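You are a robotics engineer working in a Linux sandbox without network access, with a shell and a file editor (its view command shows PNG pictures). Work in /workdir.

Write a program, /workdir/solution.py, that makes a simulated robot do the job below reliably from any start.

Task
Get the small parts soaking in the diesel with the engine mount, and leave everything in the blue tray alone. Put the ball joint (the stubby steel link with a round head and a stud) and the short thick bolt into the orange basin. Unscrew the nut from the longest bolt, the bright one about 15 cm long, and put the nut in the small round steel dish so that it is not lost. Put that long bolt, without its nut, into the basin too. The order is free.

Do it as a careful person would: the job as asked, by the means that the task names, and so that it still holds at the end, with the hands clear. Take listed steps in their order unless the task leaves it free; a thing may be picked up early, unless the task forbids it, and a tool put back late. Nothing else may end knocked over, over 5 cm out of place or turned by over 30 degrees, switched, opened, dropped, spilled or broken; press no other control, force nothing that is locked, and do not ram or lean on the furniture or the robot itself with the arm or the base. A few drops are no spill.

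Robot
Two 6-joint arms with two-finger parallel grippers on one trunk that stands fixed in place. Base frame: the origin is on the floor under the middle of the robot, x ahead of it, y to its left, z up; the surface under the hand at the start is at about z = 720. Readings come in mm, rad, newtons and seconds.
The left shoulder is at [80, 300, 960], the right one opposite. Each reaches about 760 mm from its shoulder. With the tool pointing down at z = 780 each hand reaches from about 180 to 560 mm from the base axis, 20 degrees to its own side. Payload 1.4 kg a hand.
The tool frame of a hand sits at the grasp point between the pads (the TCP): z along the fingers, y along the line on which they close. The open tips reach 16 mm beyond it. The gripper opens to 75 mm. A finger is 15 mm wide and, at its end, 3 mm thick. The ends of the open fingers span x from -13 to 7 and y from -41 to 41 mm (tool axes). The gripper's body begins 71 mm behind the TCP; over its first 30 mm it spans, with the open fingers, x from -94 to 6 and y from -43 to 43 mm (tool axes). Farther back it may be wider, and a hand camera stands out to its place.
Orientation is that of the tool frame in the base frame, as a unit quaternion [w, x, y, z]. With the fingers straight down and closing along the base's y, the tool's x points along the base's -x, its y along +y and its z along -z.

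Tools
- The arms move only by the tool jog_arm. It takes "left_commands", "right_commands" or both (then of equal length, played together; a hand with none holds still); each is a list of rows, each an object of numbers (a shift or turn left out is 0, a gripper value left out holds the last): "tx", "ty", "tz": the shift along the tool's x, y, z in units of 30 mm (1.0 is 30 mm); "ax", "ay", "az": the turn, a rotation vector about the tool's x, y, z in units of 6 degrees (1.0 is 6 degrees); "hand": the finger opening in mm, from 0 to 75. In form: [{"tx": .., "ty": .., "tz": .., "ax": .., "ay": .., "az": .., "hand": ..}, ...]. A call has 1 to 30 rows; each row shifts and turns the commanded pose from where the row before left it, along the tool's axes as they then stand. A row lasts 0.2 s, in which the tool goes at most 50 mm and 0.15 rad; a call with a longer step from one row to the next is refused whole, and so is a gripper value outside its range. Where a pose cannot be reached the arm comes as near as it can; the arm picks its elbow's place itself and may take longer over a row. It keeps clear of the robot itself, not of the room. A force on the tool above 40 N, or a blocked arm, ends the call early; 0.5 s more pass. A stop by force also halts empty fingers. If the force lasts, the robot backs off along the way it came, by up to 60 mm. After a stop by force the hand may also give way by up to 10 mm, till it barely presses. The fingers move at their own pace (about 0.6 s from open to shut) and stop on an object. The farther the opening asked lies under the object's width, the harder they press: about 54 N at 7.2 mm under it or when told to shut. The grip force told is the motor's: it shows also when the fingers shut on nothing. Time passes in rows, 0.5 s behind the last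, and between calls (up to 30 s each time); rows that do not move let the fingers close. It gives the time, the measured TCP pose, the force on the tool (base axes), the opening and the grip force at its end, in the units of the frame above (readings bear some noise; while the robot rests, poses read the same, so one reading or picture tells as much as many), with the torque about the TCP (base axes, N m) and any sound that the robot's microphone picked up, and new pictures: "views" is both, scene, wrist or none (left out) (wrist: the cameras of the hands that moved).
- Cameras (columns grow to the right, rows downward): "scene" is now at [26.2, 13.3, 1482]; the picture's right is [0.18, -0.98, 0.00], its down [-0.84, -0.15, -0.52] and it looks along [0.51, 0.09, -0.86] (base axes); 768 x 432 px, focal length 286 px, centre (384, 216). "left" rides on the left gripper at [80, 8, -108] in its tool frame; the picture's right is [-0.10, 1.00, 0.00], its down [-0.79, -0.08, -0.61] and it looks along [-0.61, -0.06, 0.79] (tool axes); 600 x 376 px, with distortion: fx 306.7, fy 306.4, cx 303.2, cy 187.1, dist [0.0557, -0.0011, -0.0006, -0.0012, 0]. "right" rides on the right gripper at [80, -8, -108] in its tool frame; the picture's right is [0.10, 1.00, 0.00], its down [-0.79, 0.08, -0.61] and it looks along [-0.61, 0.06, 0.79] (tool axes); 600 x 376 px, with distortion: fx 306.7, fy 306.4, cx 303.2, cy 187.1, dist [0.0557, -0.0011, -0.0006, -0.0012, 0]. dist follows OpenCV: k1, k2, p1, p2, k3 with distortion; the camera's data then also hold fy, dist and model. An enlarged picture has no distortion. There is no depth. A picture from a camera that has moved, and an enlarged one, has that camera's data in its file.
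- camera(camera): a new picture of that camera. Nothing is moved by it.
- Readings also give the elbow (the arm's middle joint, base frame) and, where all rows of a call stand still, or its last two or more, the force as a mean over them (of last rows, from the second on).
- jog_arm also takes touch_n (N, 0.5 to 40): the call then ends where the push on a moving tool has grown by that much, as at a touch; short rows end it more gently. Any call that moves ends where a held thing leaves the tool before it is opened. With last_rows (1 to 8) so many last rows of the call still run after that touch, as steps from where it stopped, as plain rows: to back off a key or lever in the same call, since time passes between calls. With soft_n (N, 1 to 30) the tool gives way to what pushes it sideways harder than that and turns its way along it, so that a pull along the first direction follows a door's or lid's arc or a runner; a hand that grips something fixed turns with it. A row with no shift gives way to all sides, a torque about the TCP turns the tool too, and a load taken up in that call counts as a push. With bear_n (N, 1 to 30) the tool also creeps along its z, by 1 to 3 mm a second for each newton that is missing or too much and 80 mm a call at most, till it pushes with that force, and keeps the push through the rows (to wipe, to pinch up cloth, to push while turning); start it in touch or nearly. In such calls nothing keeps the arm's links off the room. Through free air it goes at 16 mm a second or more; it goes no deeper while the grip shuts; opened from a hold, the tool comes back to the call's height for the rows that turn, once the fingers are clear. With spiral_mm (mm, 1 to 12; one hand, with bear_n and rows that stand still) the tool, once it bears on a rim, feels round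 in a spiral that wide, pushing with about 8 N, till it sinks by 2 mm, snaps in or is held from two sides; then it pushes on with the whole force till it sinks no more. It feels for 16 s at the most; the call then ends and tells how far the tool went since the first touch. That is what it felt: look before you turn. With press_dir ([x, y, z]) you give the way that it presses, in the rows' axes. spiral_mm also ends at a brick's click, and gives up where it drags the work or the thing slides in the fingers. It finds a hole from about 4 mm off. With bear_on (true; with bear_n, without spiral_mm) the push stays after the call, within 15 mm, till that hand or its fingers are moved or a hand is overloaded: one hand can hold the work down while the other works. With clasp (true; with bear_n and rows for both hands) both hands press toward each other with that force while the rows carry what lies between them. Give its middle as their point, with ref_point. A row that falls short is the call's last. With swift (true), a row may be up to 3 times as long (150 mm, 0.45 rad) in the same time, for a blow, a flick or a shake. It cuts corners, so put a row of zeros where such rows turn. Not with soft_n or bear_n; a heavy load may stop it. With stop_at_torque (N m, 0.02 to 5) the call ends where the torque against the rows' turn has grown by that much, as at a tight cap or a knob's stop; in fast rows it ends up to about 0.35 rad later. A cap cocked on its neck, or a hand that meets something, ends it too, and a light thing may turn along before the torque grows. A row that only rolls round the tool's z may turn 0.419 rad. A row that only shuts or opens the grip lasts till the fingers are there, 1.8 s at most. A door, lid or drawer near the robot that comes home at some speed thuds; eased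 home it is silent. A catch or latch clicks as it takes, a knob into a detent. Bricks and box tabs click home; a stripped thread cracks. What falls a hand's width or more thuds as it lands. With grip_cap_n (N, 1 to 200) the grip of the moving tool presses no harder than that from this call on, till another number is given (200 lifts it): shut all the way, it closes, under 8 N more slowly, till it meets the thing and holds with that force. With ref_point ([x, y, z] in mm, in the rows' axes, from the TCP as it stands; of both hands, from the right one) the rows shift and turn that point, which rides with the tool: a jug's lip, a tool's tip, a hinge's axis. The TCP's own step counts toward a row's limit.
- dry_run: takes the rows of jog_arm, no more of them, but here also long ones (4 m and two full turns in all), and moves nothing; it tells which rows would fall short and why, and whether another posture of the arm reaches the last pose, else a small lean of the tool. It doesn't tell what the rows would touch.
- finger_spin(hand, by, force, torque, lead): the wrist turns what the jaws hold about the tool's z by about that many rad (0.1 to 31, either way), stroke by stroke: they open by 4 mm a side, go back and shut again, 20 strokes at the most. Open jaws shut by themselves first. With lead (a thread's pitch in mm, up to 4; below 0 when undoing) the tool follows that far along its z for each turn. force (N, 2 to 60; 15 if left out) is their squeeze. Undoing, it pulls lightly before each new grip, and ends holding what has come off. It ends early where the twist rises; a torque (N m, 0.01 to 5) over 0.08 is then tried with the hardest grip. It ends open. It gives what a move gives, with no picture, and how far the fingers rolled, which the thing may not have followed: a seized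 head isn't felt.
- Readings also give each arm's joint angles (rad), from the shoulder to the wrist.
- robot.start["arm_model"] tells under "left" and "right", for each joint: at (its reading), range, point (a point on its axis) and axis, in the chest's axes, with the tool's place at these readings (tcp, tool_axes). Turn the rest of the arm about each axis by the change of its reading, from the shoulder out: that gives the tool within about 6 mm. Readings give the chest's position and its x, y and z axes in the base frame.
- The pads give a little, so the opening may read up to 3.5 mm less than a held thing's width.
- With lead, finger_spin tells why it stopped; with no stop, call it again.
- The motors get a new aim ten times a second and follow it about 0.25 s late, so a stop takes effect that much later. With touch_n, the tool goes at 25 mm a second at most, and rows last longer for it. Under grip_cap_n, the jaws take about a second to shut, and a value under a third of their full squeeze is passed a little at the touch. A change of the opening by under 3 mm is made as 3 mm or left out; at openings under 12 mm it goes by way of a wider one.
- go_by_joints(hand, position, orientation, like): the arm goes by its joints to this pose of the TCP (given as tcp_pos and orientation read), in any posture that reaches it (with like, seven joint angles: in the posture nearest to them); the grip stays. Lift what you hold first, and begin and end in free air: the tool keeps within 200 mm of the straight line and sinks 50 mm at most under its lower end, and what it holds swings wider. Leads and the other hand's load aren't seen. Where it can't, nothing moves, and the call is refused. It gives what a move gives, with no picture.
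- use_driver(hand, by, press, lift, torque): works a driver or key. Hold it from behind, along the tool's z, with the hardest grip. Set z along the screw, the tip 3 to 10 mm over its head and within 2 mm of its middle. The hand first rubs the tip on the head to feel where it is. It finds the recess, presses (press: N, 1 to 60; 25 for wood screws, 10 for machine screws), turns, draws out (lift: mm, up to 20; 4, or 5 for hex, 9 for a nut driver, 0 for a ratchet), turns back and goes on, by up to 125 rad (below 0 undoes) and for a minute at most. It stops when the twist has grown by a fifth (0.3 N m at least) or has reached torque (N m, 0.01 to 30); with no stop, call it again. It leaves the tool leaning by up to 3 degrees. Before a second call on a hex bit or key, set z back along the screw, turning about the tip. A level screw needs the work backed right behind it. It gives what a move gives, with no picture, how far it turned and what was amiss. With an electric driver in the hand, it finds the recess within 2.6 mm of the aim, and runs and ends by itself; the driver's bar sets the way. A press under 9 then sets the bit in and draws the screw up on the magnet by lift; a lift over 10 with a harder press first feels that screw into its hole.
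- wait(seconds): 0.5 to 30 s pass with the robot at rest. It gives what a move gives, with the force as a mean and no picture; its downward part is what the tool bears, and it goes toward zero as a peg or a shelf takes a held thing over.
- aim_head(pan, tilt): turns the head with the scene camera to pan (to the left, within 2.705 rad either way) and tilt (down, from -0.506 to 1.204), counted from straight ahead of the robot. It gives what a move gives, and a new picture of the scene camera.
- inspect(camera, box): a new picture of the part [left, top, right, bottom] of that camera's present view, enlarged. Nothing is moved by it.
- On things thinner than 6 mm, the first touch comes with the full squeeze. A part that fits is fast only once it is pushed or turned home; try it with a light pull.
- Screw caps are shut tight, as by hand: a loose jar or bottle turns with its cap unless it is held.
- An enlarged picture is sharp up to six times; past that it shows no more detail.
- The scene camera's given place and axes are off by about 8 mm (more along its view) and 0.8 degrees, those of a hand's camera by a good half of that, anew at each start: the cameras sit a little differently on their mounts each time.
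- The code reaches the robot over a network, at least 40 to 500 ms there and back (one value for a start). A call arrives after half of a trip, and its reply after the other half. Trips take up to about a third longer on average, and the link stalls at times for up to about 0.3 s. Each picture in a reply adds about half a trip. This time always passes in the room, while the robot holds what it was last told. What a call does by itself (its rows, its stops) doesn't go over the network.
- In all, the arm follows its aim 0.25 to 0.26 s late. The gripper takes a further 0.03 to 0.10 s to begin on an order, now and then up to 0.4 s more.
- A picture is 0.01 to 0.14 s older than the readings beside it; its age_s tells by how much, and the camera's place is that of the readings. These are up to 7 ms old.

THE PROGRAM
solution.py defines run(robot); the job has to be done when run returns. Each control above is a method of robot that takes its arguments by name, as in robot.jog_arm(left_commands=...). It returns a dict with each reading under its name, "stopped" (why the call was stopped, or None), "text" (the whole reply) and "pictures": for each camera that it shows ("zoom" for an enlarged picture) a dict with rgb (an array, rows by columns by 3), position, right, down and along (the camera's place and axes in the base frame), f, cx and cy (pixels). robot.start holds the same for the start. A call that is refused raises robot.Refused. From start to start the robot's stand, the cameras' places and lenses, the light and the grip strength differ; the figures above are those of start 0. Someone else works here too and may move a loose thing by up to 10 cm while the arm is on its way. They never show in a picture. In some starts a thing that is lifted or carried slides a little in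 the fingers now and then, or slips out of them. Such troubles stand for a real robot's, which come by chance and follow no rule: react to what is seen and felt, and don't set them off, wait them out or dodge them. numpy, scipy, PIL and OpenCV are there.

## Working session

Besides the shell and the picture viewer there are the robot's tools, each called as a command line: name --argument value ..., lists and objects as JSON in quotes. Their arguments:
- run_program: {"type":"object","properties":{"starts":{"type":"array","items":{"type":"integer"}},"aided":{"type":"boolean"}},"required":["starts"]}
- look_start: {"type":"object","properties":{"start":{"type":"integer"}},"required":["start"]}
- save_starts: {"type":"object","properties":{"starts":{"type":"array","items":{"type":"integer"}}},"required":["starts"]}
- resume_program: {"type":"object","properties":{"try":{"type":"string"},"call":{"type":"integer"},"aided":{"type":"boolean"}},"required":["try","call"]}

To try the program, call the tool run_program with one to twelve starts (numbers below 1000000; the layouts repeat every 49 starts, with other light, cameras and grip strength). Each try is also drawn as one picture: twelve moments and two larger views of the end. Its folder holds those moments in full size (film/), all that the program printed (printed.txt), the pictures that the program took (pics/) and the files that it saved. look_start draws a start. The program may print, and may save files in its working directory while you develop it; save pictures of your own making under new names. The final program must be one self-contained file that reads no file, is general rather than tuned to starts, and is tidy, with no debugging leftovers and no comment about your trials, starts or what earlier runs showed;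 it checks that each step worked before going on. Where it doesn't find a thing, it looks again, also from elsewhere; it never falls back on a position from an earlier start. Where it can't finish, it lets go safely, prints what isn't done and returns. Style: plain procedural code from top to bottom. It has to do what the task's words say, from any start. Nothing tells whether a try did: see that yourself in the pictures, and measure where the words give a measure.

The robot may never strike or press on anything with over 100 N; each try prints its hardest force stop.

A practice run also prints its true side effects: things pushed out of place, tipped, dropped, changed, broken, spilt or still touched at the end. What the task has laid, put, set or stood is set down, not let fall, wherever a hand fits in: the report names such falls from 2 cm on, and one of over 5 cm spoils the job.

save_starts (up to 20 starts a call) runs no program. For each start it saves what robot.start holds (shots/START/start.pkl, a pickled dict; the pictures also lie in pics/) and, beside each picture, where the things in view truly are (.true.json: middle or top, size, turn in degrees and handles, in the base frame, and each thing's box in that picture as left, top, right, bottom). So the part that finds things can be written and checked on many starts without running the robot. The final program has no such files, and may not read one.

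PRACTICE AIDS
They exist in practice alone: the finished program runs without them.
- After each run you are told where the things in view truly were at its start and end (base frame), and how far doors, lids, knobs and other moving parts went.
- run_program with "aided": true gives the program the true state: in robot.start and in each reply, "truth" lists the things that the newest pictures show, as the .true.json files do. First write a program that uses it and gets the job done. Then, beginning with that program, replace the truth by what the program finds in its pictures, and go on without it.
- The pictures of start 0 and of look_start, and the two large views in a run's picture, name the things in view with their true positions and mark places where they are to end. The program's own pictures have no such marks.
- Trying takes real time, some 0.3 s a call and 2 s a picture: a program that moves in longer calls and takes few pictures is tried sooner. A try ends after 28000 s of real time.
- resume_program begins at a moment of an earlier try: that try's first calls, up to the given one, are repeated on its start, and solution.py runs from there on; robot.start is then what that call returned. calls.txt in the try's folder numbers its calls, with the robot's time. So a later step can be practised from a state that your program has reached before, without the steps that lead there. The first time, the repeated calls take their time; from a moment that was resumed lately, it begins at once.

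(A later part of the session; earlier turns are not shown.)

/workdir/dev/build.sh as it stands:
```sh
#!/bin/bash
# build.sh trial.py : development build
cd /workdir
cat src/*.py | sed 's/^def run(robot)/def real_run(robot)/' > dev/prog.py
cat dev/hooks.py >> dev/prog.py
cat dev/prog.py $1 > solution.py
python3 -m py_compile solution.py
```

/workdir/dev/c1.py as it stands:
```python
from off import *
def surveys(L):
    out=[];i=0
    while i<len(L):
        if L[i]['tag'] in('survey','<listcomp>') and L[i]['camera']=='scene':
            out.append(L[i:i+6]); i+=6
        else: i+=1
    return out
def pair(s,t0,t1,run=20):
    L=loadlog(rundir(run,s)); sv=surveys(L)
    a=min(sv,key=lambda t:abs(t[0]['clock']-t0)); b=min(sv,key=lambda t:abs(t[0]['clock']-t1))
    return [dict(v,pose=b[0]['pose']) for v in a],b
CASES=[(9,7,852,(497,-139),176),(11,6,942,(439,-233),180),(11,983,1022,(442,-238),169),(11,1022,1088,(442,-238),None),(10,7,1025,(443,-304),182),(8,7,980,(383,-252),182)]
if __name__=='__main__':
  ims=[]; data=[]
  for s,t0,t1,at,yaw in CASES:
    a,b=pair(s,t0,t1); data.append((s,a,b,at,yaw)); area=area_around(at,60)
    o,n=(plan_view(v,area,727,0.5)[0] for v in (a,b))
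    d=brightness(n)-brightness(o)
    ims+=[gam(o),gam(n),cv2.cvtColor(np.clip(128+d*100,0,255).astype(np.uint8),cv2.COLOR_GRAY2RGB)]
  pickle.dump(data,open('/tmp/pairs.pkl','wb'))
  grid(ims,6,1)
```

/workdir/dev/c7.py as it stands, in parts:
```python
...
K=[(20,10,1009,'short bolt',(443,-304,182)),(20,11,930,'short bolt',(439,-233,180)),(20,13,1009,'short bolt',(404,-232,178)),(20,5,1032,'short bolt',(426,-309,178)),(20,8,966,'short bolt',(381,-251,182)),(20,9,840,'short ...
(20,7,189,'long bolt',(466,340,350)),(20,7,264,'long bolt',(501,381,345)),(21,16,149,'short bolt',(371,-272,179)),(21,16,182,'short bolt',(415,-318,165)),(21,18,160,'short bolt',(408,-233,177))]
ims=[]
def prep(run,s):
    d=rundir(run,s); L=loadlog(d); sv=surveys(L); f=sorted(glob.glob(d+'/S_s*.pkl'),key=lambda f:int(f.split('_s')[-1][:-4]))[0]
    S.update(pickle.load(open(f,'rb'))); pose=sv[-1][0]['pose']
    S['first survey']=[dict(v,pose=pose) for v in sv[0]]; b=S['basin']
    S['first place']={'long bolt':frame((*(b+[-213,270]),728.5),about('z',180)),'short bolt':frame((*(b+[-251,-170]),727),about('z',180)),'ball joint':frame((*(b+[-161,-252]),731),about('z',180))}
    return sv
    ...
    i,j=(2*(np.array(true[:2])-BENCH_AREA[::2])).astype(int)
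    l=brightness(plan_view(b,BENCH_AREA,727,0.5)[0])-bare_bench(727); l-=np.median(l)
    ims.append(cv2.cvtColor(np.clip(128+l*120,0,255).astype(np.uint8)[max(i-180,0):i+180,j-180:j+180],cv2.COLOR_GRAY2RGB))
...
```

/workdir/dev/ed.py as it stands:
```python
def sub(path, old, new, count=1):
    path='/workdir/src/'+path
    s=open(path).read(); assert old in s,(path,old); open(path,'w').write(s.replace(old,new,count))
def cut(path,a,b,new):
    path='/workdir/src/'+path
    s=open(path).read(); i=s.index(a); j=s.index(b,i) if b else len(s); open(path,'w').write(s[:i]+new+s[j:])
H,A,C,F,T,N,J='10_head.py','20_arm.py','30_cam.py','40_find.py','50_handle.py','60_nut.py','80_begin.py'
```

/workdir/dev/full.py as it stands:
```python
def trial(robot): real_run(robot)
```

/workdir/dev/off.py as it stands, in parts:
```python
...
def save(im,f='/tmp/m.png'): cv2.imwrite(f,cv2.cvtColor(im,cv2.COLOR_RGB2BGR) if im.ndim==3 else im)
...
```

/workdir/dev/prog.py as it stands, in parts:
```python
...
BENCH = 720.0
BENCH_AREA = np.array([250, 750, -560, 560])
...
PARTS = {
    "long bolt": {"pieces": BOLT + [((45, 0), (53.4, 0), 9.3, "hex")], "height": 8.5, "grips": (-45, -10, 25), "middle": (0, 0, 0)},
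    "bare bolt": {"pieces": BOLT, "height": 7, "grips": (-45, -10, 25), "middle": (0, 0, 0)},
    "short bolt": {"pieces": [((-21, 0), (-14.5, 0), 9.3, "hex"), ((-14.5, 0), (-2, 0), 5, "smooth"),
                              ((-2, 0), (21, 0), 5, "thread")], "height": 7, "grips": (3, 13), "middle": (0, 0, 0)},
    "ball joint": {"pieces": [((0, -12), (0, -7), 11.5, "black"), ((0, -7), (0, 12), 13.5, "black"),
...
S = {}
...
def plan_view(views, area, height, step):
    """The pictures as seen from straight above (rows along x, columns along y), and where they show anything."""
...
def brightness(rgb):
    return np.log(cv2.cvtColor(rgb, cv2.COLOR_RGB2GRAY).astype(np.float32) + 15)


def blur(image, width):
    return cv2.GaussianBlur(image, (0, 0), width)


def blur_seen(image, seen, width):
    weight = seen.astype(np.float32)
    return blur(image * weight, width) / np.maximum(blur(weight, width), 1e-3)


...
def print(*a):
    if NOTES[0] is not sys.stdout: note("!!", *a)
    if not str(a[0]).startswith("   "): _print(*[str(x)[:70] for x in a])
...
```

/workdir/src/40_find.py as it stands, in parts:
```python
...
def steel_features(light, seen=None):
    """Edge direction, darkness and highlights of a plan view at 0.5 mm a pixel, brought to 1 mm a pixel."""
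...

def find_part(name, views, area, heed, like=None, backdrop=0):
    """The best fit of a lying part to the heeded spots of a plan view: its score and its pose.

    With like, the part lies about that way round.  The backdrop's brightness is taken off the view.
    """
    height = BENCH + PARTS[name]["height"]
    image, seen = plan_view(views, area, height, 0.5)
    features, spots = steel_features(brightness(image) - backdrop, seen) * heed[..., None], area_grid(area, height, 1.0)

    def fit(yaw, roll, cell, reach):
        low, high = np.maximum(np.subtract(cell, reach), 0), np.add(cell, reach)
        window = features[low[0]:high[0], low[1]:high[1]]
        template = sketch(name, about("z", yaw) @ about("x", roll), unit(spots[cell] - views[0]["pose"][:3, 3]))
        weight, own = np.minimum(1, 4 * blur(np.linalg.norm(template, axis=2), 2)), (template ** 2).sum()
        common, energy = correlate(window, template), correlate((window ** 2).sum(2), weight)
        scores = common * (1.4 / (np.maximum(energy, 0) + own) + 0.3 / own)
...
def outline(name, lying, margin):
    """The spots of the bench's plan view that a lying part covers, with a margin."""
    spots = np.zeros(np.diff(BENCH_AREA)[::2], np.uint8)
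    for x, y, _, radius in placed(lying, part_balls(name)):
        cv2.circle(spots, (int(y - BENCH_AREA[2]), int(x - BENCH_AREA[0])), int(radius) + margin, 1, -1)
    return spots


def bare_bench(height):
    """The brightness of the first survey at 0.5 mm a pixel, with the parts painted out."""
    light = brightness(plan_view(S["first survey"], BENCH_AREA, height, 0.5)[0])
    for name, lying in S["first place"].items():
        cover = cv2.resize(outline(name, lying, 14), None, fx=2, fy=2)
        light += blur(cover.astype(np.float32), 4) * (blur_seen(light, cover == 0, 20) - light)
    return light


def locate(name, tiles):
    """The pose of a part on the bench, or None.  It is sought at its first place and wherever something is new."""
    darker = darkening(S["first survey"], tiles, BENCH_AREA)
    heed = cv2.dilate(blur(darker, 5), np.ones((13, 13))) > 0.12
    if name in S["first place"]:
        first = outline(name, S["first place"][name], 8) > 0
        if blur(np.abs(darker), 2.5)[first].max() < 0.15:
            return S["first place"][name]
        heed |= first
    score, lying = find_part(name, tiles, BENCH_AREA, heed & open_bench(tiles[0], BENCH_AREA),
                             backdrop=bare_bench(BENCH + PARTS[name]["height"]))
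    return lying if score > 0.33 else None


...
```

View /tmp/m.png

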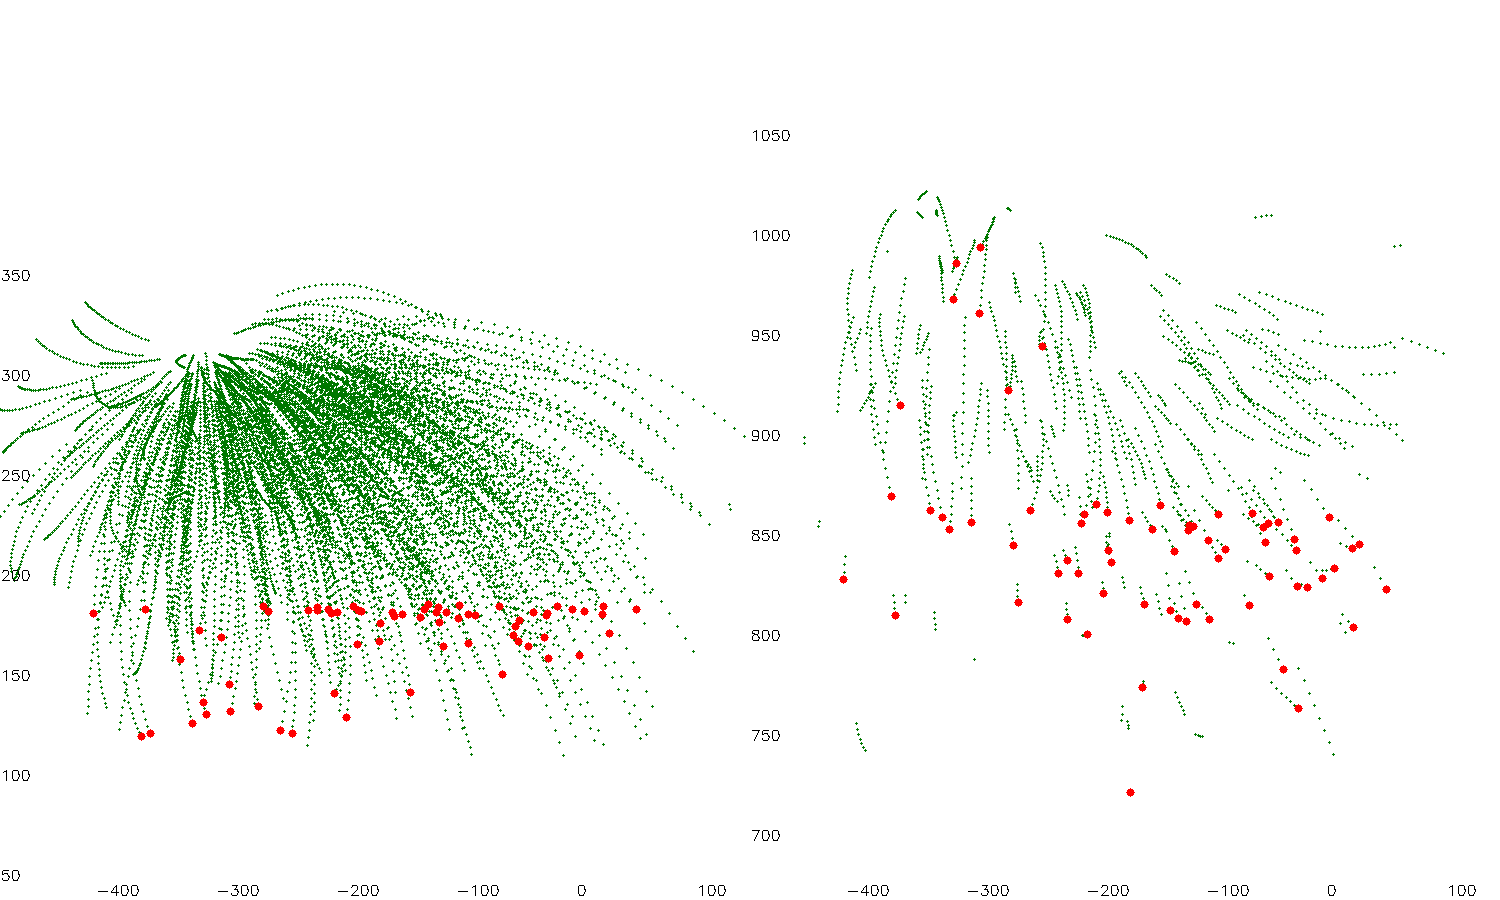

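```bash
cd /workdir/dev; sed -i "s/^(20,7,189,'long bolt',(466,340,350)),(20,7,264,'long bolt',(501,381,345)),//" c7.py; time python3 c7.py | tail -9
```

```text
--- 21 16 (371, -272, 179)
short bolt score 0.83 at [ 372. -272.  727.] yaw 176.67 roll 0 next 0.52
4.6
--- 21 16 (415, -318, 165)
short bolt score 0.88 at [ 416. -318.  727.] yaw 170.0 roll 0 next 0.6
4.8
--- 21 18 (408, -233, 177)
short bolt score 0.48 at [ 407. -231.  727.] yaw 176.67 roll 0 next 0.45
4.8
real	1m32.986s
user	1m38.781s
sys	0m1.749s
```

View /tmp/m.png

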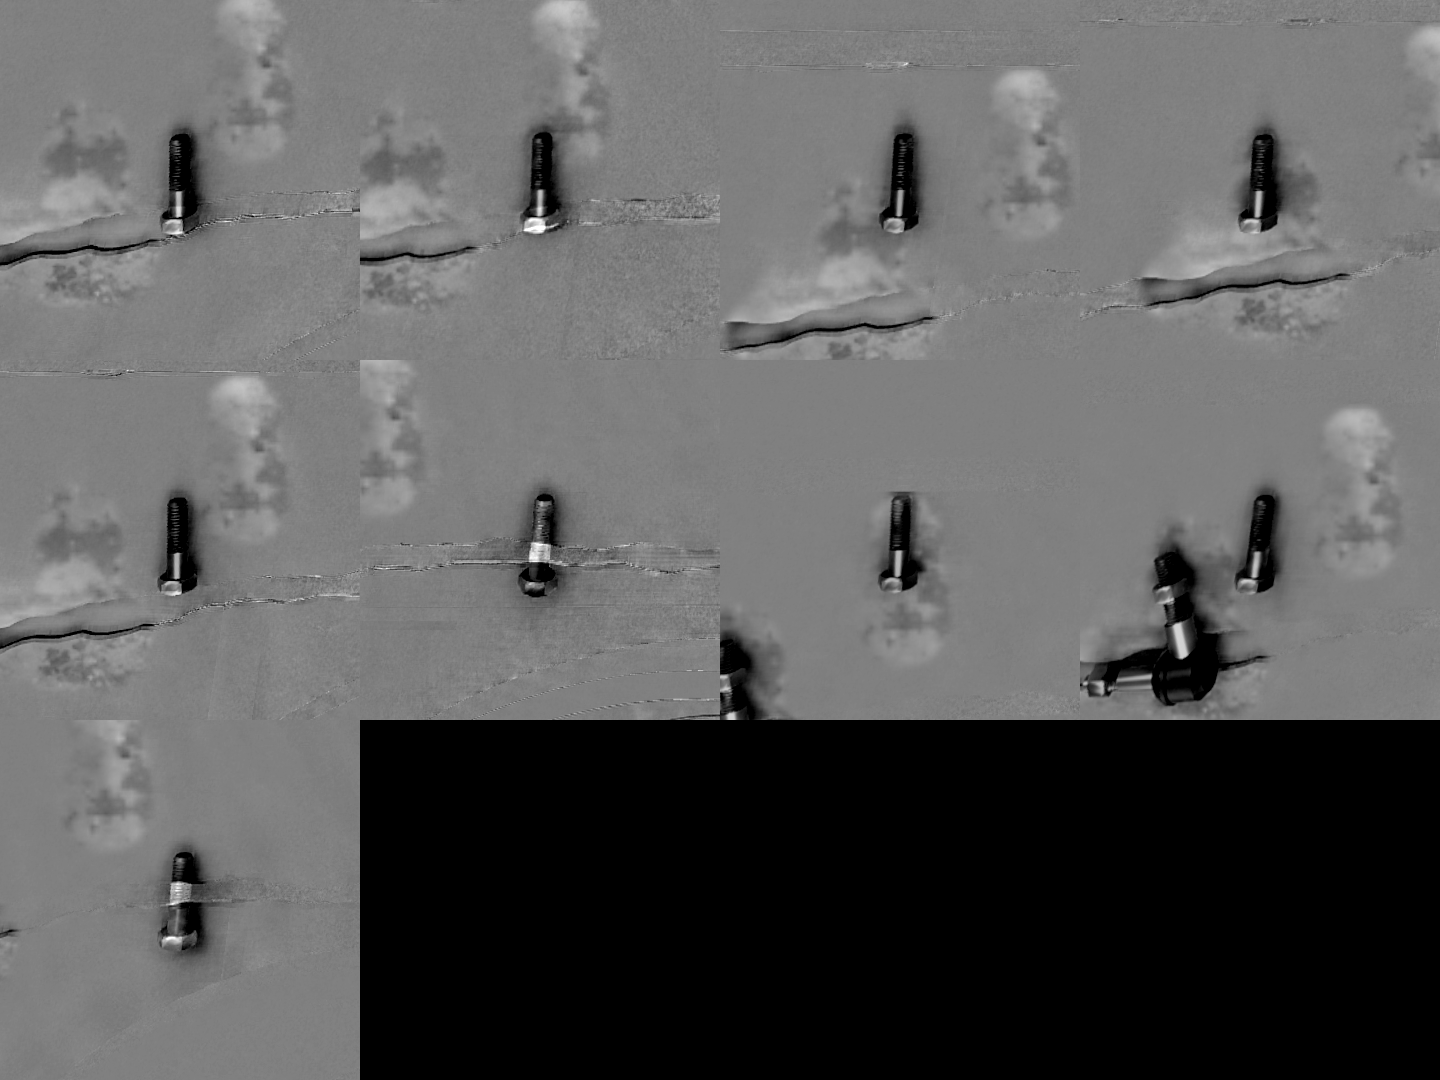

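```bash
cd /workdir; python3 - <<'E'
import sys; sys.path.insert(0,'dev')
from ed import *
sub(F,'like=None, backdrop=0):','like=None, filter=lambda light, height: light):')
sub(F,'''With like, the part lies about that way round.  The backdrop's brightness is taken off the view.''','''With like, the part lies about that way round.''')
sub(F,'steel_features(brightness(image) - backdrop, seen)','steel_features(filter(brightness(image), height), seen)')
cut(F,'def bare_bench','def locate','''def without_bench(light, height):
    """Takes the bench's own pattern, as the first survey shows it round the parts, out of a plan view's brightness."""
    bench = brightness(plan_view(S["first survey"], BENCH_AREA, height, 0.5)[0])
    for name, lying in S["first place"].items():
        cover = cv2.resize(outline(name, lying, 14), None, fx=2, fy=2)
        bench += blur(cover.astype(np.float32), 4) * (blur_seen(bench, cover == 0, 20) - bench)
    light = light - bench - np.median(light - bench)
    cracks = cv2.morphologyEx(bench, cv2.MORPH_BLACKHAT, np.ones((41, 41)))
    return light - cracks * np.clip(8 * blur(light, 1.5) - 0.5, 0, 1)


''')
sub(F,''',
                             backdrop=bare_bench(BENCH + PARTS[name]["height"]))''',', filter=without_bench)')
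E
dev/build.sh dev/full.py; cd dev; sed -i "s/l=brightness(plan_view(b,BENCH_AREA,727,0.5)\[0\])-bare_bench(727); l-=np.median(l)/l=without_bench(brightness(plan_view(b,BENCH_AREA,727,0.5)[0]),727)/" c7.py; python3 c7.py | grep -v "^[0-9]"
cat > c8.py <<'E'
from c7 import *
for run,s in (20,0),(20,2),(20,3),(20,8),(20,13),(20,12):
    sv=prep(run,s); print('---',s)
    for n in PARTS: locate(n,sv[-1])
E
python3 c8.py | cut -c1-60
```

```text
--- 20 10 (443, -304, 182)
short bolt score 0.85 at [ 444. -304.  727.] yaw 176.67 roll 0 next 0.55
--- 20 11 (439, -233, 180)
short bolt score 0.83 at [ 439. -232.  727.] yaw 176.67 roll 0 next 0.54
--- 20 13 (404, -232, 178)
short bolt score 0.91 at [ 404. -231.  727.] yaw 173.33 roll 0 next 0.58
--- 20 5 (426, -309, 178)
short bolt score 0.56 at [ 423. -307.  727.] yaw 180.0 roll 0 next 0.51
--- 20 8 (381, -251, 182)
short bolt score 0.89 at [ 383. -252.  727.] yaw 176.67 roll 0 next 0.58
--- 20 9 (497, -139, 176)
short bolt score 0.58 at [ 498. -138.  727.] yaw 173.33 roll 0 next 0.53
--- 21 16 (371, -272, 179)
short bolt score 0.83 at [ 372. -272.  727.] yaw 176.67 roll 0 next 0.52
--- 21 16 (415, -318, 165)
short bolt score 0.88 at [ 416. -318.  727.] yaw 170.0 roll 0 next 0.6
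--- 21 18 (408, -233, 177)
short bolt score 0.58 at [ 407. -231.  727.] yaw 176.67 roll 0 next 0.54
--- 0
long bolt score 0.27 at [542.  329.  728.5] yaw 272.0 roll 0
bare bolt score 0.31 at [543. 328. 727.] yaw 272.0 roll 0 ne
short bolt score 0.32 at [543. 301. 727.] yaw 276.67 roll 0 
ball joint score 0.21 at [ 420. -397.  731.] yaw 180.0 roll 
nut score 0.19 at [277. 539. 725.] yaw 60.0 roll 0 next 0.19
--- 2
long bolt score 0.23 at [544.  344.  728.5] yaw 274.67 roll 
bare bolt score 0.23 at [544. 347. 727.] yaw 273.33 roll 0 n
short bolt score 0.23 at [554. 348. 727.] yaw 270.0 roll 0 n
ball joint score 0.2 at [ 419. -350.  731.] yaw 90.0 roll 0 
nut score 0.31 at [ 289. -543.  725.] yaw 20.0 roll 0 next 0
--- 3
long bolt score 0.29 at [473.  341.  728.5] yaw 17.33 roll 0
bare bolt score 0.29 at [473. 342. 727.] yaw 20.0 roll 0 nex
short bolt score 0.51 at [475. 340. 727.] yaw 36.67 roll 0 n
ball joint score 0.31 at [410. 325. 731.] yaw 0.0 roll 180 n
nut score 0.6 at [428. 408. 725.] yaw 10.0 roll 0 next 0.6
--- 8
long bolt score 0.13 at [543.  324.  728.5] yaw 270.67 roll 
bare bolt score 0.15 at [541. 307. 727.] yaw 88.0 roll 0 nex
short bolt score 0.22 at [541. 356. 727.] yaw 83.33 roll 0 n
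ball joint score 0.21 at [ 421. -348.  731.] yaw 180.0 roll 
nut score 0.19 at [542. 228. 725.] yaw 60.0 roll 0 next 0.19
--- 13
long bolt score 0.05 at [337.  225.  728.5] yaw 265.33 roll 
short bolt score 0.14 at [ 408. -162.  727.] yaw 276.67 roll
ball joint score 0.21 at [ 469. -297.  731.] yaw 180.0 roll 
--- 12
long bolt score 0.12 at [544.  218.  728.5] yaw 270.67 roll 
bare bolt score 0.13 at [545. 243. 727.] yaw 270.67 roll 0 n
short bolt score 0.19 at [546. 209. 727.] yaw 266.67 roll 0 
ball joint score 0.21 at [ 420. -397.  731.] yaw 180.0 roll 
nut score 0.09 at [547. 262. 725.] yaw 140.0 roll 0 next 0.0
```

View /tmp/m.png

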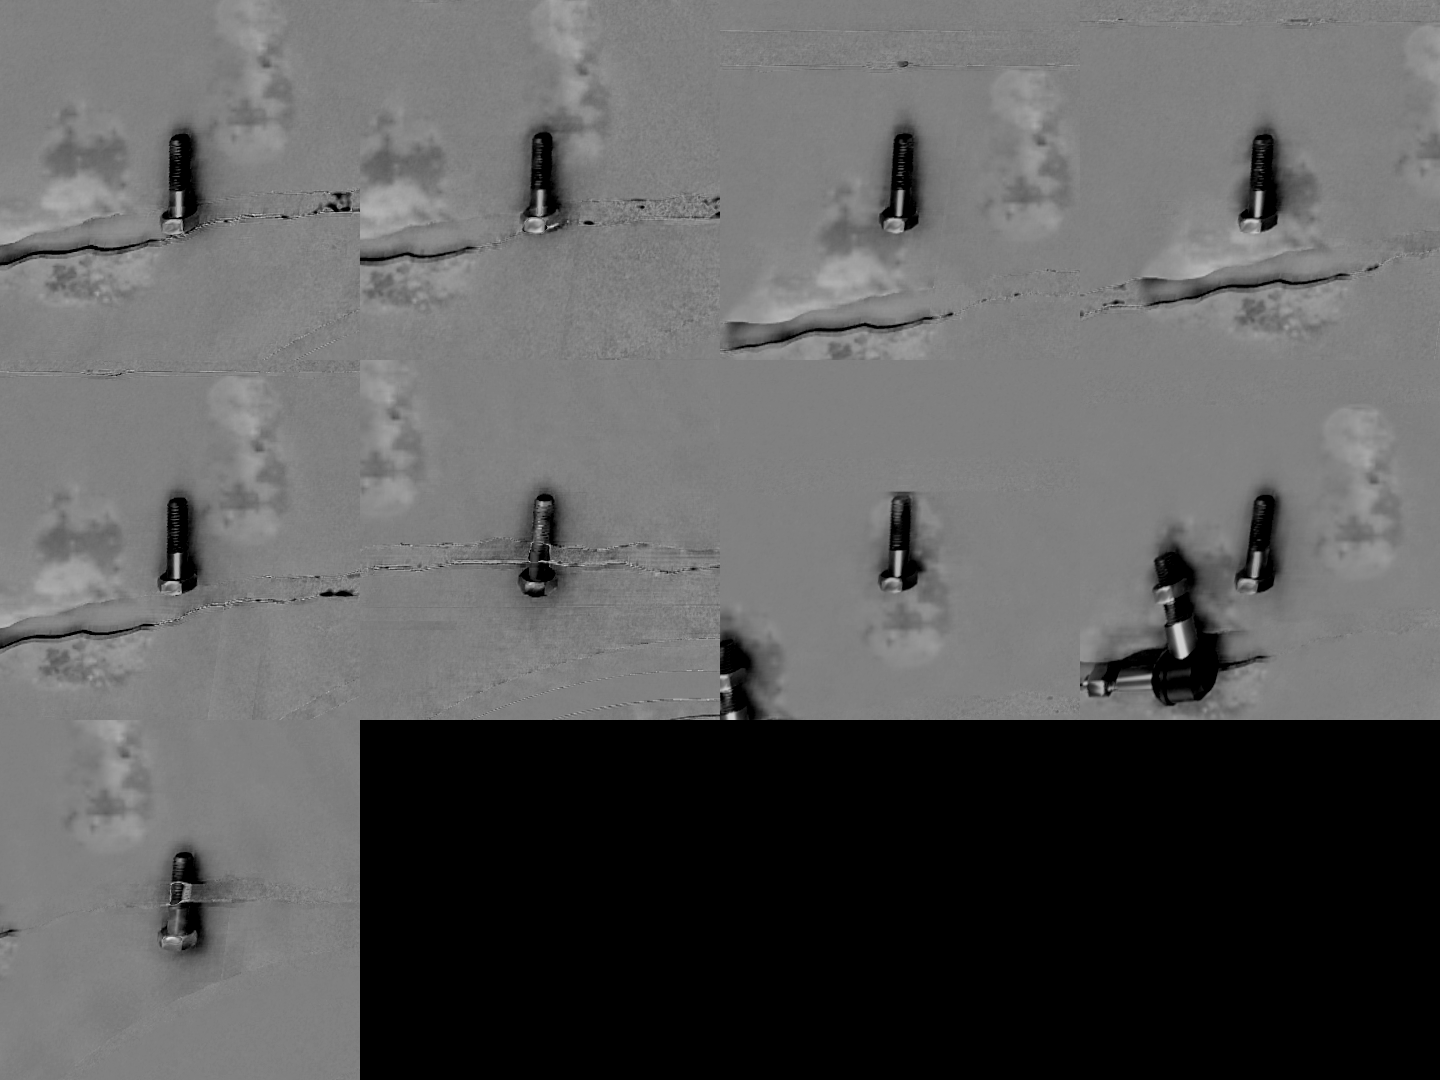

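```bash
cd /workdir; sed -i 's/return lying if score > 0.33 else None/return lying if score > 0.38 else None/' src/40_find.py; dev/build.sh dev/full.py; cd dev; python3 - <<'E'
from c7 import *
sv=prep(20,3); print([t[0]['clock'] for t in sv]); save(gam(plan_view(sv[-1],BENCH_AREA,727,1)[0]))
E
```

```text
[7.0, 120.9, 702.4, 702.4, 769.3, 931.2, 1022.0, 1022.0, 1152.4]
```

View /tmp/m.png

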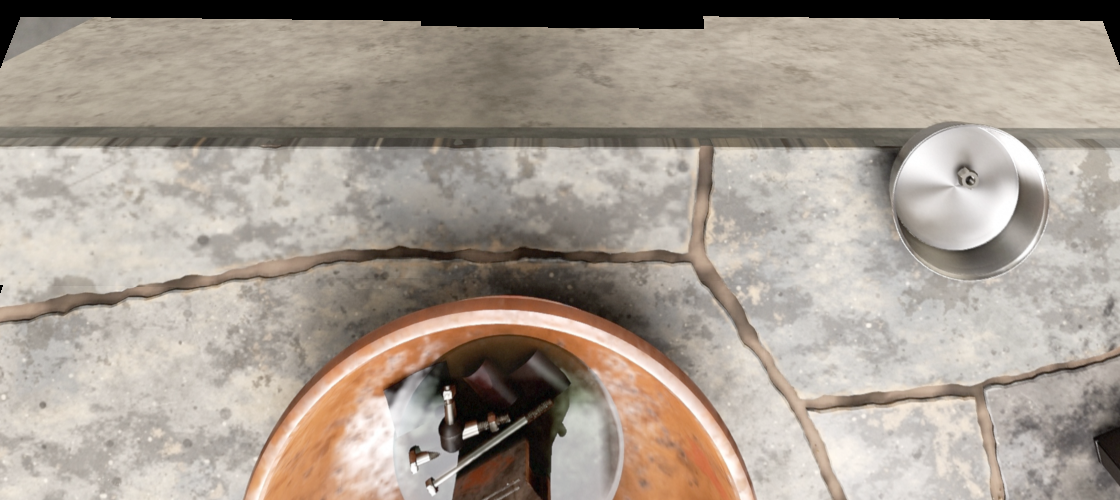

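run_program --starts '[14,18,20,21,22,23,25,27]' --aided true

```text
start 14: the program ran to its end; ended at 303 s after 159 calls; force stops 0; side effects: long bolt is still touched; picture: runs/024_start14/film.png
truly, at the start (base frame, mm): ball joint middle [406.0, -303.0, 730.0], turned -90.0 degrees; wash basin middle [590.0, -50.0, 789.0], turned -90.0 degrees; thick short bolt middle [339.0, -220.0, 727.0], turned -90.0 degrees; longest bolt middle [377.0, 220.0, 728.0], turned -90.0 degrees; ball stud middle [429.0, -334.0, 732.0], turned to -0.0 degrees (shut 0.0, open 22.0); steel parts dish middle [620.0, 270.0, 741.0], turned -90.0 degrees; wash rag middle [549.0, -141.0, 733.0], its own corners [[520.0, -169.0, 750.0], [582.0, -170.0, 740.0], [579.0, -111.0, 724.0], [518.0, -110.0, 729.0]], 96% lying open; emery paper middle [528.0, -23.0, 734.0], its own corners [[520.0, -52.0, 724.0], [559.0, -20.0, 724.0], [533.0, 7.0, 724.0], [495.0, -26.0, 730.0]], 83% lying open; engine mount middle [637.0, -47.0, 793.0], turned 120.0 degrees; stud nut middle [630.0, -10.0, 832.0], turned 120.0 degrees; mount bracket middle [600.0, 646.0, 745.0], turned -90.0 degrees
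truly, at the end (base frame, mm): ball joint middle [406.0, -303.0, 730.0], turned -90.0 degrees; wash basin middle [590.0, -50.0, 789.0], turned -90.0 degrees; longest bolt middle [366.0, 231.0, 797.0], turned -107.0 degrees; bolt nut middle [319.0, 243.0, 796.0], turned -107.0 degrees; steel parts dish middle [620.0, 270.0, 741.0], turned -90.0 degrees; emery paper middle [528.0, -23.0, 734.0], its own corners [[520.0, -52.0, 724.0], [559.0, -20.0, 724.0], [533.0, 7.0, 724.0], [495.0, -26.0, 730.0]], 83% lying open; engine mount middle [637.0, -47.0, 793.0], turned 120.0 degrees; mount bracket middle [600.0, 646.0, 745.0], turned -90.0 degrees; wash rag middle [549.0, -141.0, 733.0], its own corners [[520.0, -169.0, 750.0], [582.0, -170.0, 740.0], [579.0, -111.0, 724.0], [518.0, -110.0, 729.0]], 96% lying open
truly, parts that move: ball stud turns from 0 (shut) to 22 (open) degrees: -0 at the start, -0 to -0 on the way, -0 at the end
the right hand was stopped: stopped in row 27 (right hand): the arm wa
the right hand was stopped: stopped in row 2 (right hand): the arm was
the right hand was stopped: stopped in row 2 (right hand): the arm was
the right hand was stopped: stopped in row 2 (right hand): the arm was
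the right hand was stopped: stopped in row 2 (right hand): the arm was
the right hand was stopped: stopped in row 2 (right hand): the arm was
the right hand was stopped: stopped in row 2 (right hand): the arm was
the right hand was stopped: stopped in row 2 (right hand): the arm was
the right hand was stopped: stopped in row 2 (right hand): the arm was
the right hand was stopped: stopped in row 2 (right hand): the arm was
the right hand was stopped: stopped in row 2 (right hand): the arm was
the right hand was stopped: stopped in row 2 (right hand): the arm was
Not done: long bolt, short bolt, ball joint
real 737 cpu 107 MB 264

start 18: the program ran to its end; ended at 797 s after 438 calls; force stops 0; side effects: none; picture: runs/024_start18/film.png
truly, at the start (base frame, mm): ball joint middle [406.0, -353.0, 730.0], turned -90.0 degrees; wash basin middle [590.0, -100.0, 789.0], turned -90.0 degrees; thick short bolt middle [339.0, -270.0, 727.0], turned -90.0 degrees; longest bolt middle [377.0, 170.0, 728.0], turned -90.0 degrees; ball stud middle [429.0, -384.0, 732.0], turned to -0.0 degrees (shut 0.0, open 22.0); bolt nut middle [328.0, 170.0, 728.0], turned -90.0 degrees; wash rag middle [549.0, -191.0, 733.0], its own corners [[520.0, -219.0, 750.0], [582.0, -220.0, 740.0], [579.0, -161.0, 724.0], [518.0, -160.0, 729.0]], 96% lying open; steel parts dish middle [620.0, 220.0, 741.0], turned -90.0 degrees; emery paper middle [528.0, -73.0, 734.0], its own corners [[520.0, -102.0, 724.0], [559.0, -70.0, 724.0], [533.0, -43.0, 724.0], [495.0, -76.0, 730.0]], 83% lying open; engine mount middle [637.0, -97.0, 793.0], turned 120.0 degrees; stud nut middle [630.0, -60.0, 832.0], turned 120.0 degrees; mount bracket middle [600.0, 596.0, 745.0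], turned -90.0 degrees
truly, at the end (base frame, mm): ball joint middle [543.0, -170.0, 738.0], turned 22.0 degrees; wash basin middle [590.0, -100.0, 789.0], turned -90.0 degrees; longest bolt middle [582.0, -125.0, 732.0], turned -138.0 degrees; mount bracket middle [600.0, 596.0, 745.0], turned -90.0 degrees
truly, parts that move: ball stud turns from 0 (shut) to 22 (open) degrees: -0 at the start, -0 to -0 on the way, 0 at the end
All done.
real 2001 cpu 146 MB 261

start 20: the program ran to its end; ended at 832 s after 407 calls; force stops 0; side effects: none; picture: runs/024_start20/film.png
truly, at the start (base frame, mm): ball joint middle [406.0, -303.0, 730.0], turned -90.0 degrees; wash basin middle [590.0, -50.0, 789.0], turned -90.0 degrees; thick short bolt middle [339.0, -220.0, 727.0], turned -90.0 degrees; longest bolt middle [377.0, 220.0, 728.0], turned -90.0 degrees; ball stud middle [429.0, -334.0, 732.0], turned to -0.0 degrees (shut 0.0, open 22.0); wash rag middle [549.0, -141.0, 733.0], its own corners [[520.0, -169.0, 750.0], [582.0, -170.0, 740.0], [579.0, -111.0, 724.0], [518.0, -110.0, 729.0]], 96% lying open; steel parts dish middle [620.0, 270.0, 741.0], turned -90.0 degrees; emery paper middle [528.0, -23.0, 734.0], its own corners [[520.0, -52.0, 724.0], [559.0, -20.0, 724.0], [533.0, 7.0, 724.0], [495.0, -26.0, 730.0]], 83% lying open; engine mount middle [637.0, -47.0, 793.0], turned 120.0 degrees; stud nut middle [630.0, -10.0, 832.0], turned 120.0 degrees; mount bracket middle [600.0, 646.0, 745.0], turned -90.0 degrees
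truly, at the end (base frame, mm): ball joint middle [547.0, -118.0, 737.0], turned 26.0 degrees; wash basin middle [590.0, -50.0, 789.0], turned -90.0 degrees; mount bracket middle [600.0, 646.0, 745.0], turned -90.0 degrees
truly, parts that move: ball stud turns from 0 (shut) to 22 (open) degrees: -0 at the start, -0 to -0 on the way, -0 at the end
All done.
real 2122 cpu 147 MB 258

start 21: the program ran to its end; ended at 740 s after 404 calls; force stops 0; side effects: ball joint was let fall 2 cm into its place; picture: runs/024_start21/film.png
truly, at the start (base frame, mm): ball joint middle [506.0, -303.0, 730.0], turned -90.0 degrees; wash basin middle [690.0, -50.0, 789.0], turned -90.0 degrees; thick short bolt middle [439.0, -220.0, 727.0], turned -90.0 degrees; longest bolt middle [477.0, 220.0, 728.0], turned -90.0 degrees; bolt nut middle [428.0, 220.0, 728.0], turned -90.0 degrees; ball stud middle [529.0, -334.0, 732.0], turned to -0.0 degrees (shut 0.0, open 22.0); wash rag middle [649.0, -141.0, 733.0], its own corners [[620.0, -169.0, 750.0], [682.0, -170.0, 740.0], [679.0, -111.0, 724.0], [618.0, -110.0, 729.0]], 96% lying open; steel parts dish middle [720.0, 270.0, 741.0], turned -90.0 degrees; emery paper middle [628.0, -23.0, 734.0], its own corners [[620.0, -52.0, 724.0], [659.0, -20.0, 724.0], [633.0, 7.0, 724.0], [595.0, -26.0, 730.0]], 83% lying open; engine mount middle [737.0, -47.0, 793.0], turned 120.0 degrees
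truly, at the end (base frame, mm): ball joint middle [671.0, -91.0, 738.0], turned -167.0 degrees; wash basin middle [690.0, -50.0, 789.0], turned -90.0 degrees; thick short bolt middle [696.0, -130.0, 734.0], turned -136.0 degrees
truly, parts that move: ball stud turns from 0 (shut) to 22 (open) degrees: -0 at the start, -0.2 to -0 on the way, -0.2 at the end
All done.
real 1943 cpu 157 MB 257

start 22: the program ran to its end; ended at 722 s after 407 calls; force stops 0; side effects: none; picture: runs/024_start22/film.png
truly, at the start (base frame, mm): ball joint middle [456.0, -353.0, 730.0], turned -90.0 degrees; wash basin middle [640.0, -100.0, 789.0], turned -90.0 degrees; thick short bolt middle [389.0, -270.0, 727.0], turned -90.0 degrees; longest bolt middle [427.0, 170.0, 728.0], turned -90.0 degrees; ball stud middle [479.0, -384.0, 732.0], turned to -0.0 degrees (shut 0.0, open 22.0); bolt nut middle [378.0, 170.0, 728.0], turned -90.0 degrees; wash rag middle [599.0, -191.0, 733.0], its own corners [[570.0, -219.0, 750.0], [632.0, -220.0, 740.0], [629.0, -161.0, 724.0], [568.0, -160.0, 729.0]], 96% lying open; steel parts dish middle [670.0, 220.0, 741.0], turned -90.0 degrees; emery paper middle [578.0, -73.0, 734.0], its own corners [[570.0, -102.0, 724.0], [609.0, -70.0, 724.0], [583.0, -43.0, 724.0], [545.0, -76.0, 730.0]], 83% lying open; engine mount middle [687.0, -97.0, 793.0], turned 120.0 degrees; stud nut middle [680.0, -60.0, 832.0], turned 120.0 degrees; mount bracket middle [650.0, 596.0, 745.0], turned -90.0 degrees
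truly, at the end (base frame, mm): ball joint middle [599.0, -166.0, 736.0], turned 28.0 degrees; wash basin middle [640.0, -100.0, 789.0], turned -90.0 degrees; mount bracket middle [650.0, 596.0, 745.0], turned -90.0 degrees
truly, parts that move: ball stud turns from 0 (shut) to 22 (open) degrees: -0 at the start, -0 to -0 on the way, 0 at the end
All done.
real 1959 cpu 149 MB 257

start 23: the program ran to its end; ended at 748 s after 403 calls; force stops 0; side effects: none; picture: runs/024_start23/film.png
truly, at the start (base frame, mm): ball joint middle [456.0, -303.0, 730.0], turned -90.0 degrees; wash basin middle [640.0, -50.0, 789.0], turned -90.0 degrees; thick short bolt middle [389.0, -220.0, 727.0], turned -90.0 degrees; longest bolt middle [427.0, 220.0, 728.0], turned -90.0 degrees; ball stud middle [479.0, -334.0, 732.0], turned to -0.0 degrees (shut 0.0, open 22.0); bolt nut middle [378.0, 220.0, 728.0], turned -90.0 degrees; wash rag middle [599.0, -141.0, 733.0], its own corners [[570.0, -169.0, 750.0], [632.0, -170.0, 740.0], [629.0, -111.0, 724.0], [568.0, -110.0, 729.0]], 96% lying open; steel parts dish middle [670.0, 270.0, 741.0], turned -90.0 degrees; emery paper middle [578.0, -23.0, 734.0], its own corners [[570.0, -52.0, 724.0], [609.0, -20.0, 724.0], [583.0, 7.0, 724.0], [545.0, -26.0, 730.0]], 83% lying open; engine mount middle [687.0, -47.0, 793.0], turned 120.0 degrees; mount bracket middle [650.0, 646.0, 745.0], turned -90.0 degrees
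truly, at the end (base frame, mm): ball joint middle [603.0, -117.0, 737.0], turned 25.0 degrees; wash basin middle [640.0, -50.0, 789.0], turned -90.0 degrees; thick short bolt middle [640.0, -127.0, 734.0], turned -144.0 degrees; longest bolt middle [622.0, -74.0, 731.0], turned -154.0 degrees; mount bracket middle [650.0, 646.0, 745.0], turned -90.0 degrees
truly, parts that move: ball stud turns from 0 (shut) to 22 (open) degrees: -0 at the start, -0 to -0 on the way, -0 at the end
All done.
real 2008 cpu 147 MB 257

start 25: the program ran to its end; ended at 756 s after 420 calls; force stops 0; side effects: none; picture: runs/024_start25/film.png
truly, at the start (base frame, mm): ball joint middle [456.0, -253.0, 730.0], turned -90.0 degrees; wash basin middle [640.0, 0.0, 789.0], turned -90.0 degrees; thick short bolt middle [389.0, -170.0, 727.0], turned -90.0 degrees; longest bolt middle [427.0, 270.0, 728.0], turned -90.0 degrees; bolt nut middle [378.0, 270.0, 728.0], turned -90.0 degrees; ball stud middle [479.0, -284.0, 732.0], turned to -0.0 degrees (shut 0.0, open 22.0); steel parts dish middle [670.0, 320.0, 741.0], turned -90.0 degrees; wash rag middle [599.0, -91.0, 733.0], its own corners [[570.0, -119.0, 750.0], [632.0, -120.0, 740.0], [629.0, -61.0, 724.0], [568.0, -60.0, 729.0]], 96% lying open; emery paper middle [578.0, 27.0, 734.0], its own corners [[570.0, -2.0, 724.0], [609.0, 30.0, 724.0], [583.0, 57.0, 724.0], [545.0, 24.0, 730.0]], 83% lying open; engine mount middle [687.0, 3.0, 793.0], turned 120.0 degrees
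truly, at the end (base frame, mm): ball joint middle [601.0, -65.0, 744.0], turned 24.0 degrees; wash basin middle [640.0, 0.0, 789.0], turned -90.0 degrees; mount bracket middle [650.0, 696.0, 745.0], turned -90.0 degrees
truly, parts that move: ball stud turns from 0 (shut) to 22 (open) degrees: -0 at the start, -0 to -0 on the way, 0 at the end
All done.
real 1952 cpu 146 MB 258

start 27: the program ran to its end; ended at 796 s after 404 calls; force stops 0; side effects: none; picture: runs/024_start27/film.png
truly, at the start (base frame, mm): ball joint middle [506.0, -303.0, 730.0], turned -90.0 degrees; wash basin middle [690.0, -50.0, 789.0], turned -90.0 degrees; thick short bolt middle [439.0, -220.0, 727.0], turned -90.0 degrees; longest bolt middle [477.0, 220.0, 728.0], turned -90.0 degrees; bolt nut middle [428.0, 220.0, 728.0], turned -90.0 degrees; ball stud middle [529.0, -334.0, 732.0], turned to -0.0 degrees (shut 0.0, open 22.0); wash rag middle [649.0, -141.0, 733.0], its own corners [[620.0, -169.0, 750.0], [682.0, -170.0, 740.0], [679.0, -111.0, 724.0], [618.0, -110.0, 729.0]], 96% lying open; steel parts dish middle [720.0, 270.0, 741.0], turned -90.0 degrees; emery paper middle [628.0, -23.0, 734.0], its own corners [[620.0, -52.0, 724.0], [659.0, -20.0, 724.0], [633.0, 7.0, 724.0], [595.0, -26.0, 730.0]], 83% lying open; engine mount middle [737.0, -47.0, 793.0], turned 120.0 degrees
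truly, at the end (base frame, mm): ball joint middle [651.0, -117.0, 737.0], turned 28.0 degrees; wash basin middle [690.0, -50.0, 789.0], turned -90.0 degrees
truly, parts that move: ball stud turns from 0 (shut) to 22 (open) degrees: -0 at the start, -0 to -0 on the way, 0 at the end
All done.
real 2096 cpu 149 MB 258
```

```bash
cd /workdir; grep "parts dish" runs/020_start3/notes.txt | head -12; grep -v "truth" runs/024_start14/notes.txt | cut -c1-330 | sed -n 1,40p; grep -c ASTRAY runs/024*/notes.txt; grep FORCE runs/024*/notes.txt | cut -c1-150 | head -20
```

```text
[15]    truth steel parts dish [720.0, 270.0, 741.0] -90.0
[657]    truth steel parts dish [697.0, 273.0, 741.0] -89.0
[792]    truth steel parts dish [713.0, 280.0, 745.0] -76.0
[794]    truth steel parts dish [710.0, 281.0, 744.0] -76.0
[795]    truth steel parts dish [633.0, 359.0, 822.0] -30.0
[802]    truth steel parts dish [643.0, 360.0, 860.0] -30.0
[803]    truth steel parts dish [644.0, 360.0, 868.0] -29.0
[805]    truth steel parts dish [647.0, 360.0, 874.0] -29.0
[829]    truth steel parts dish [647.0, 360.0, 874.0] -30.0
[902]    truth steel parts dish [493.0, 320.0, 803.0] 61.0
[909]    truth steel parts dish [485.0, 317.0, 804.0] 62.0
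[910]    truth steel parts dish [482.0, 316.0, 800.0] 62.0
[7] basin [609 -58] 0.78 0.43
[7] mount 0.97 [ 10. -17.] 30.0
[7] dish scene [641 261] 0.69
[80] ASTRAY right [-23.7    5.6    6.4    0.02   0.11   0.  ] [-0.22  0.6   0.    1.28  1.32  1.6  -0.21] [-7.0, 0.1, -3.8] every row is in reach
[135] basin [591 -50] 0.78 0.56
[135] mount 0.96 [  9. -17.] 30.0
[135] dish scene [619 269] 0.68
[135] long bolt score 0.87 at [378.  219.  728.5] yaw 180.0 roll 0 next 0.81
[135] short bolt score 0.86 at [ 340. -220.  727.] yaw 176.67 roll 0 next 0.52
[135] ball joint score 0.61 at [ 428. -303.  731.] yaw 183.33 roll 0 next 0.53
[135] basin [591 -50] 0.78 0.56
[135] dish scene [619 269] 0.69
[135] grasp left long bolt merit 18.2 gap 20 z [ 0.21  0.   -0.98] y [0. 1. 0.] grip [-43.    0.    9.4]
[188] long bolt score 0.65 at [379.  219.  728.5] yaw 180.0 roll 0 next 0
[194] above grasp [0.2  0.86 0.73] [-3.8, -0.1, 1.3]
[196] at grasp [ 0.13 -0.57  0.11] [-2.9, 1.1, 2.8]
[197] gripped long bolt 8.3 [-2.39 -0.29 -0.04] [-1.0, 0.8, 1.9]
[199] checkpoint s79 calls 79
[199] handover 37.69 [397.24 270.1  830.  ] [0.71 0.71 0.  ] [ 0.15 -0.15 -0.98]
[209] travel right 45 46 top 1036.31
[223] ASTRAY right [  32.45   -8.03 -154.48    0.01   -0.07   -0.09] [ 1.33  0.8   0.    1.57 -0.92  2.07 -1.45] [0.9, 1.8, 1.7] right hand would fall short: row 1 (row 1: the arm would meet the robot's body; short by 66.0 mm and 0.052 rad; no clear posture reaches the last pose
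[226] ASTRAY right [ 11.71  -0.33 -36.03   0.02  -0.03  -0.03] [ 1.3   1.06  0.    1.55 -1.18  2.08 -1.5 ] [-1.3, -4.3, 2.2] right hand would fall short: row 1 (row 1: the arm would meet the robot's body; short by 38.0 mm and 0.035 rad; no clear posture reaches the last pose
[228] ASTRAY right [ 14.    -1.3  -50.31   0.02  -0.03  -0.04] [ 1.3   1.06  0.    1.55 -1.18  2.08 -1.5 ] [-1.8, -3.8, 1.8] right hand would fall short: row 1 (row 1: the arm would meet the robot's body; short by 52.0 mm and 0.035 rad; no clear posture reaches the last pose
[229] ASTRAY right [ 13.91  -1.3  -50.31   0.02  -0.03  -0.04] [ 1.3   1.06  0.    1.55 -1.18  2.08 -1.5 ] [-1.4, -3.6, 2.2] right hand would fall short: row 1 (row 1: the arm would meet the robot's body; short by 52.0 mm and 0.035 rad; no clear posture reaches the last pose
[230] ASTRAY right [ 13.83  -1.3  -50.31   0.02  -0.03  -0.04] [ 1.3   1.06  0.    1.54 -1.18  2.08 -1.5 ] [-0.4, -5.3, 1.7] right hand would fall short: row 1 (row 1: the arm would meet the robot's body; short by 52.0 mm and 0.035 rad; no clear posture reaches the last pose
[238] ASTRAY right [ 16.09  -1.13 -65.39  -0.    -0.02  -0.04] [ 1.3   1.06  0.    1.54 -1.2   2.09 -1.51] [-1.7, -2.4, 1.6] right hand would fall short: row 1 (row 1: the arm would meet the robot's body; short by 67.0 mm and 0.035 rad; no clear posture reaches the last pose
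[238] passed 8.4 [ 16.49  -0.39 -64.89]
[240] checkpoint s107 calls 107
[240] unscrew at 32 [393. 240. 865.] [-0.12  0.12  0.98] 60
[247] !!    STOPPED jog_arm stopped in row 27 (right hand): the arm was blocked; the commanded pose is now the measured one
[255] !! the right hand was stopped: stopped in row 27 (right hand): the arm was blocked; the commanded pose is now the measured one
[255] !!    STOPPED jog_arm stopped in row 2 (right hand): the arm was blocked; the commanded pose is now the measured one
[258] !! the right hand was stopped: stopped in row 2 (right hand): the arm was blocked; the commanded pose is now the measured one
[258] !!    STOPPED jog_arm stopped in row 2 (right hand): the arm was blocked; the commanded pose is now the measured one
[261] !! the right hand was stopped: stopped in row 2 (right hand): the arm was blocked; the commanded pose is now the measured one
[261] !!    STOPPED jog_arm stopped in row 2 (right hand): the arm was blocked (hand on something outside); the commanded pose is now the measured one
[264] !! the right hand was stopped: stopped in row 2 (right hand): the arm was blocked (hand on something outside); the commanded pose is now the measured one
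[264] !!    STOPPED jog_arm stopped in row 2 (right hand): the arm was blocked (hand on something outside); the commanded pose is now the measured one
[266] !! the right hand was stopped: stopped in row 2 (right hand): the arm was blocked (hand on something outside); the commanded pose is now the measured one
[266] !!    STOPPED jog_arm stopped in row 2 (right hand): the arm was blocked (hand on something outside); the commanded pose is now the measured one
runs/024_start14/notes.txt:8
runs/024_start18/notes.txt:9
runs/024_start20/notes.txt:3
runs/024_start21/notes.txt:10
runs/024_start22/notes.txt:4
runs/024_start23/notes.txt:7
runs/024_start25/notes.txt:17
runs/024_start27/notes.txt:5
```

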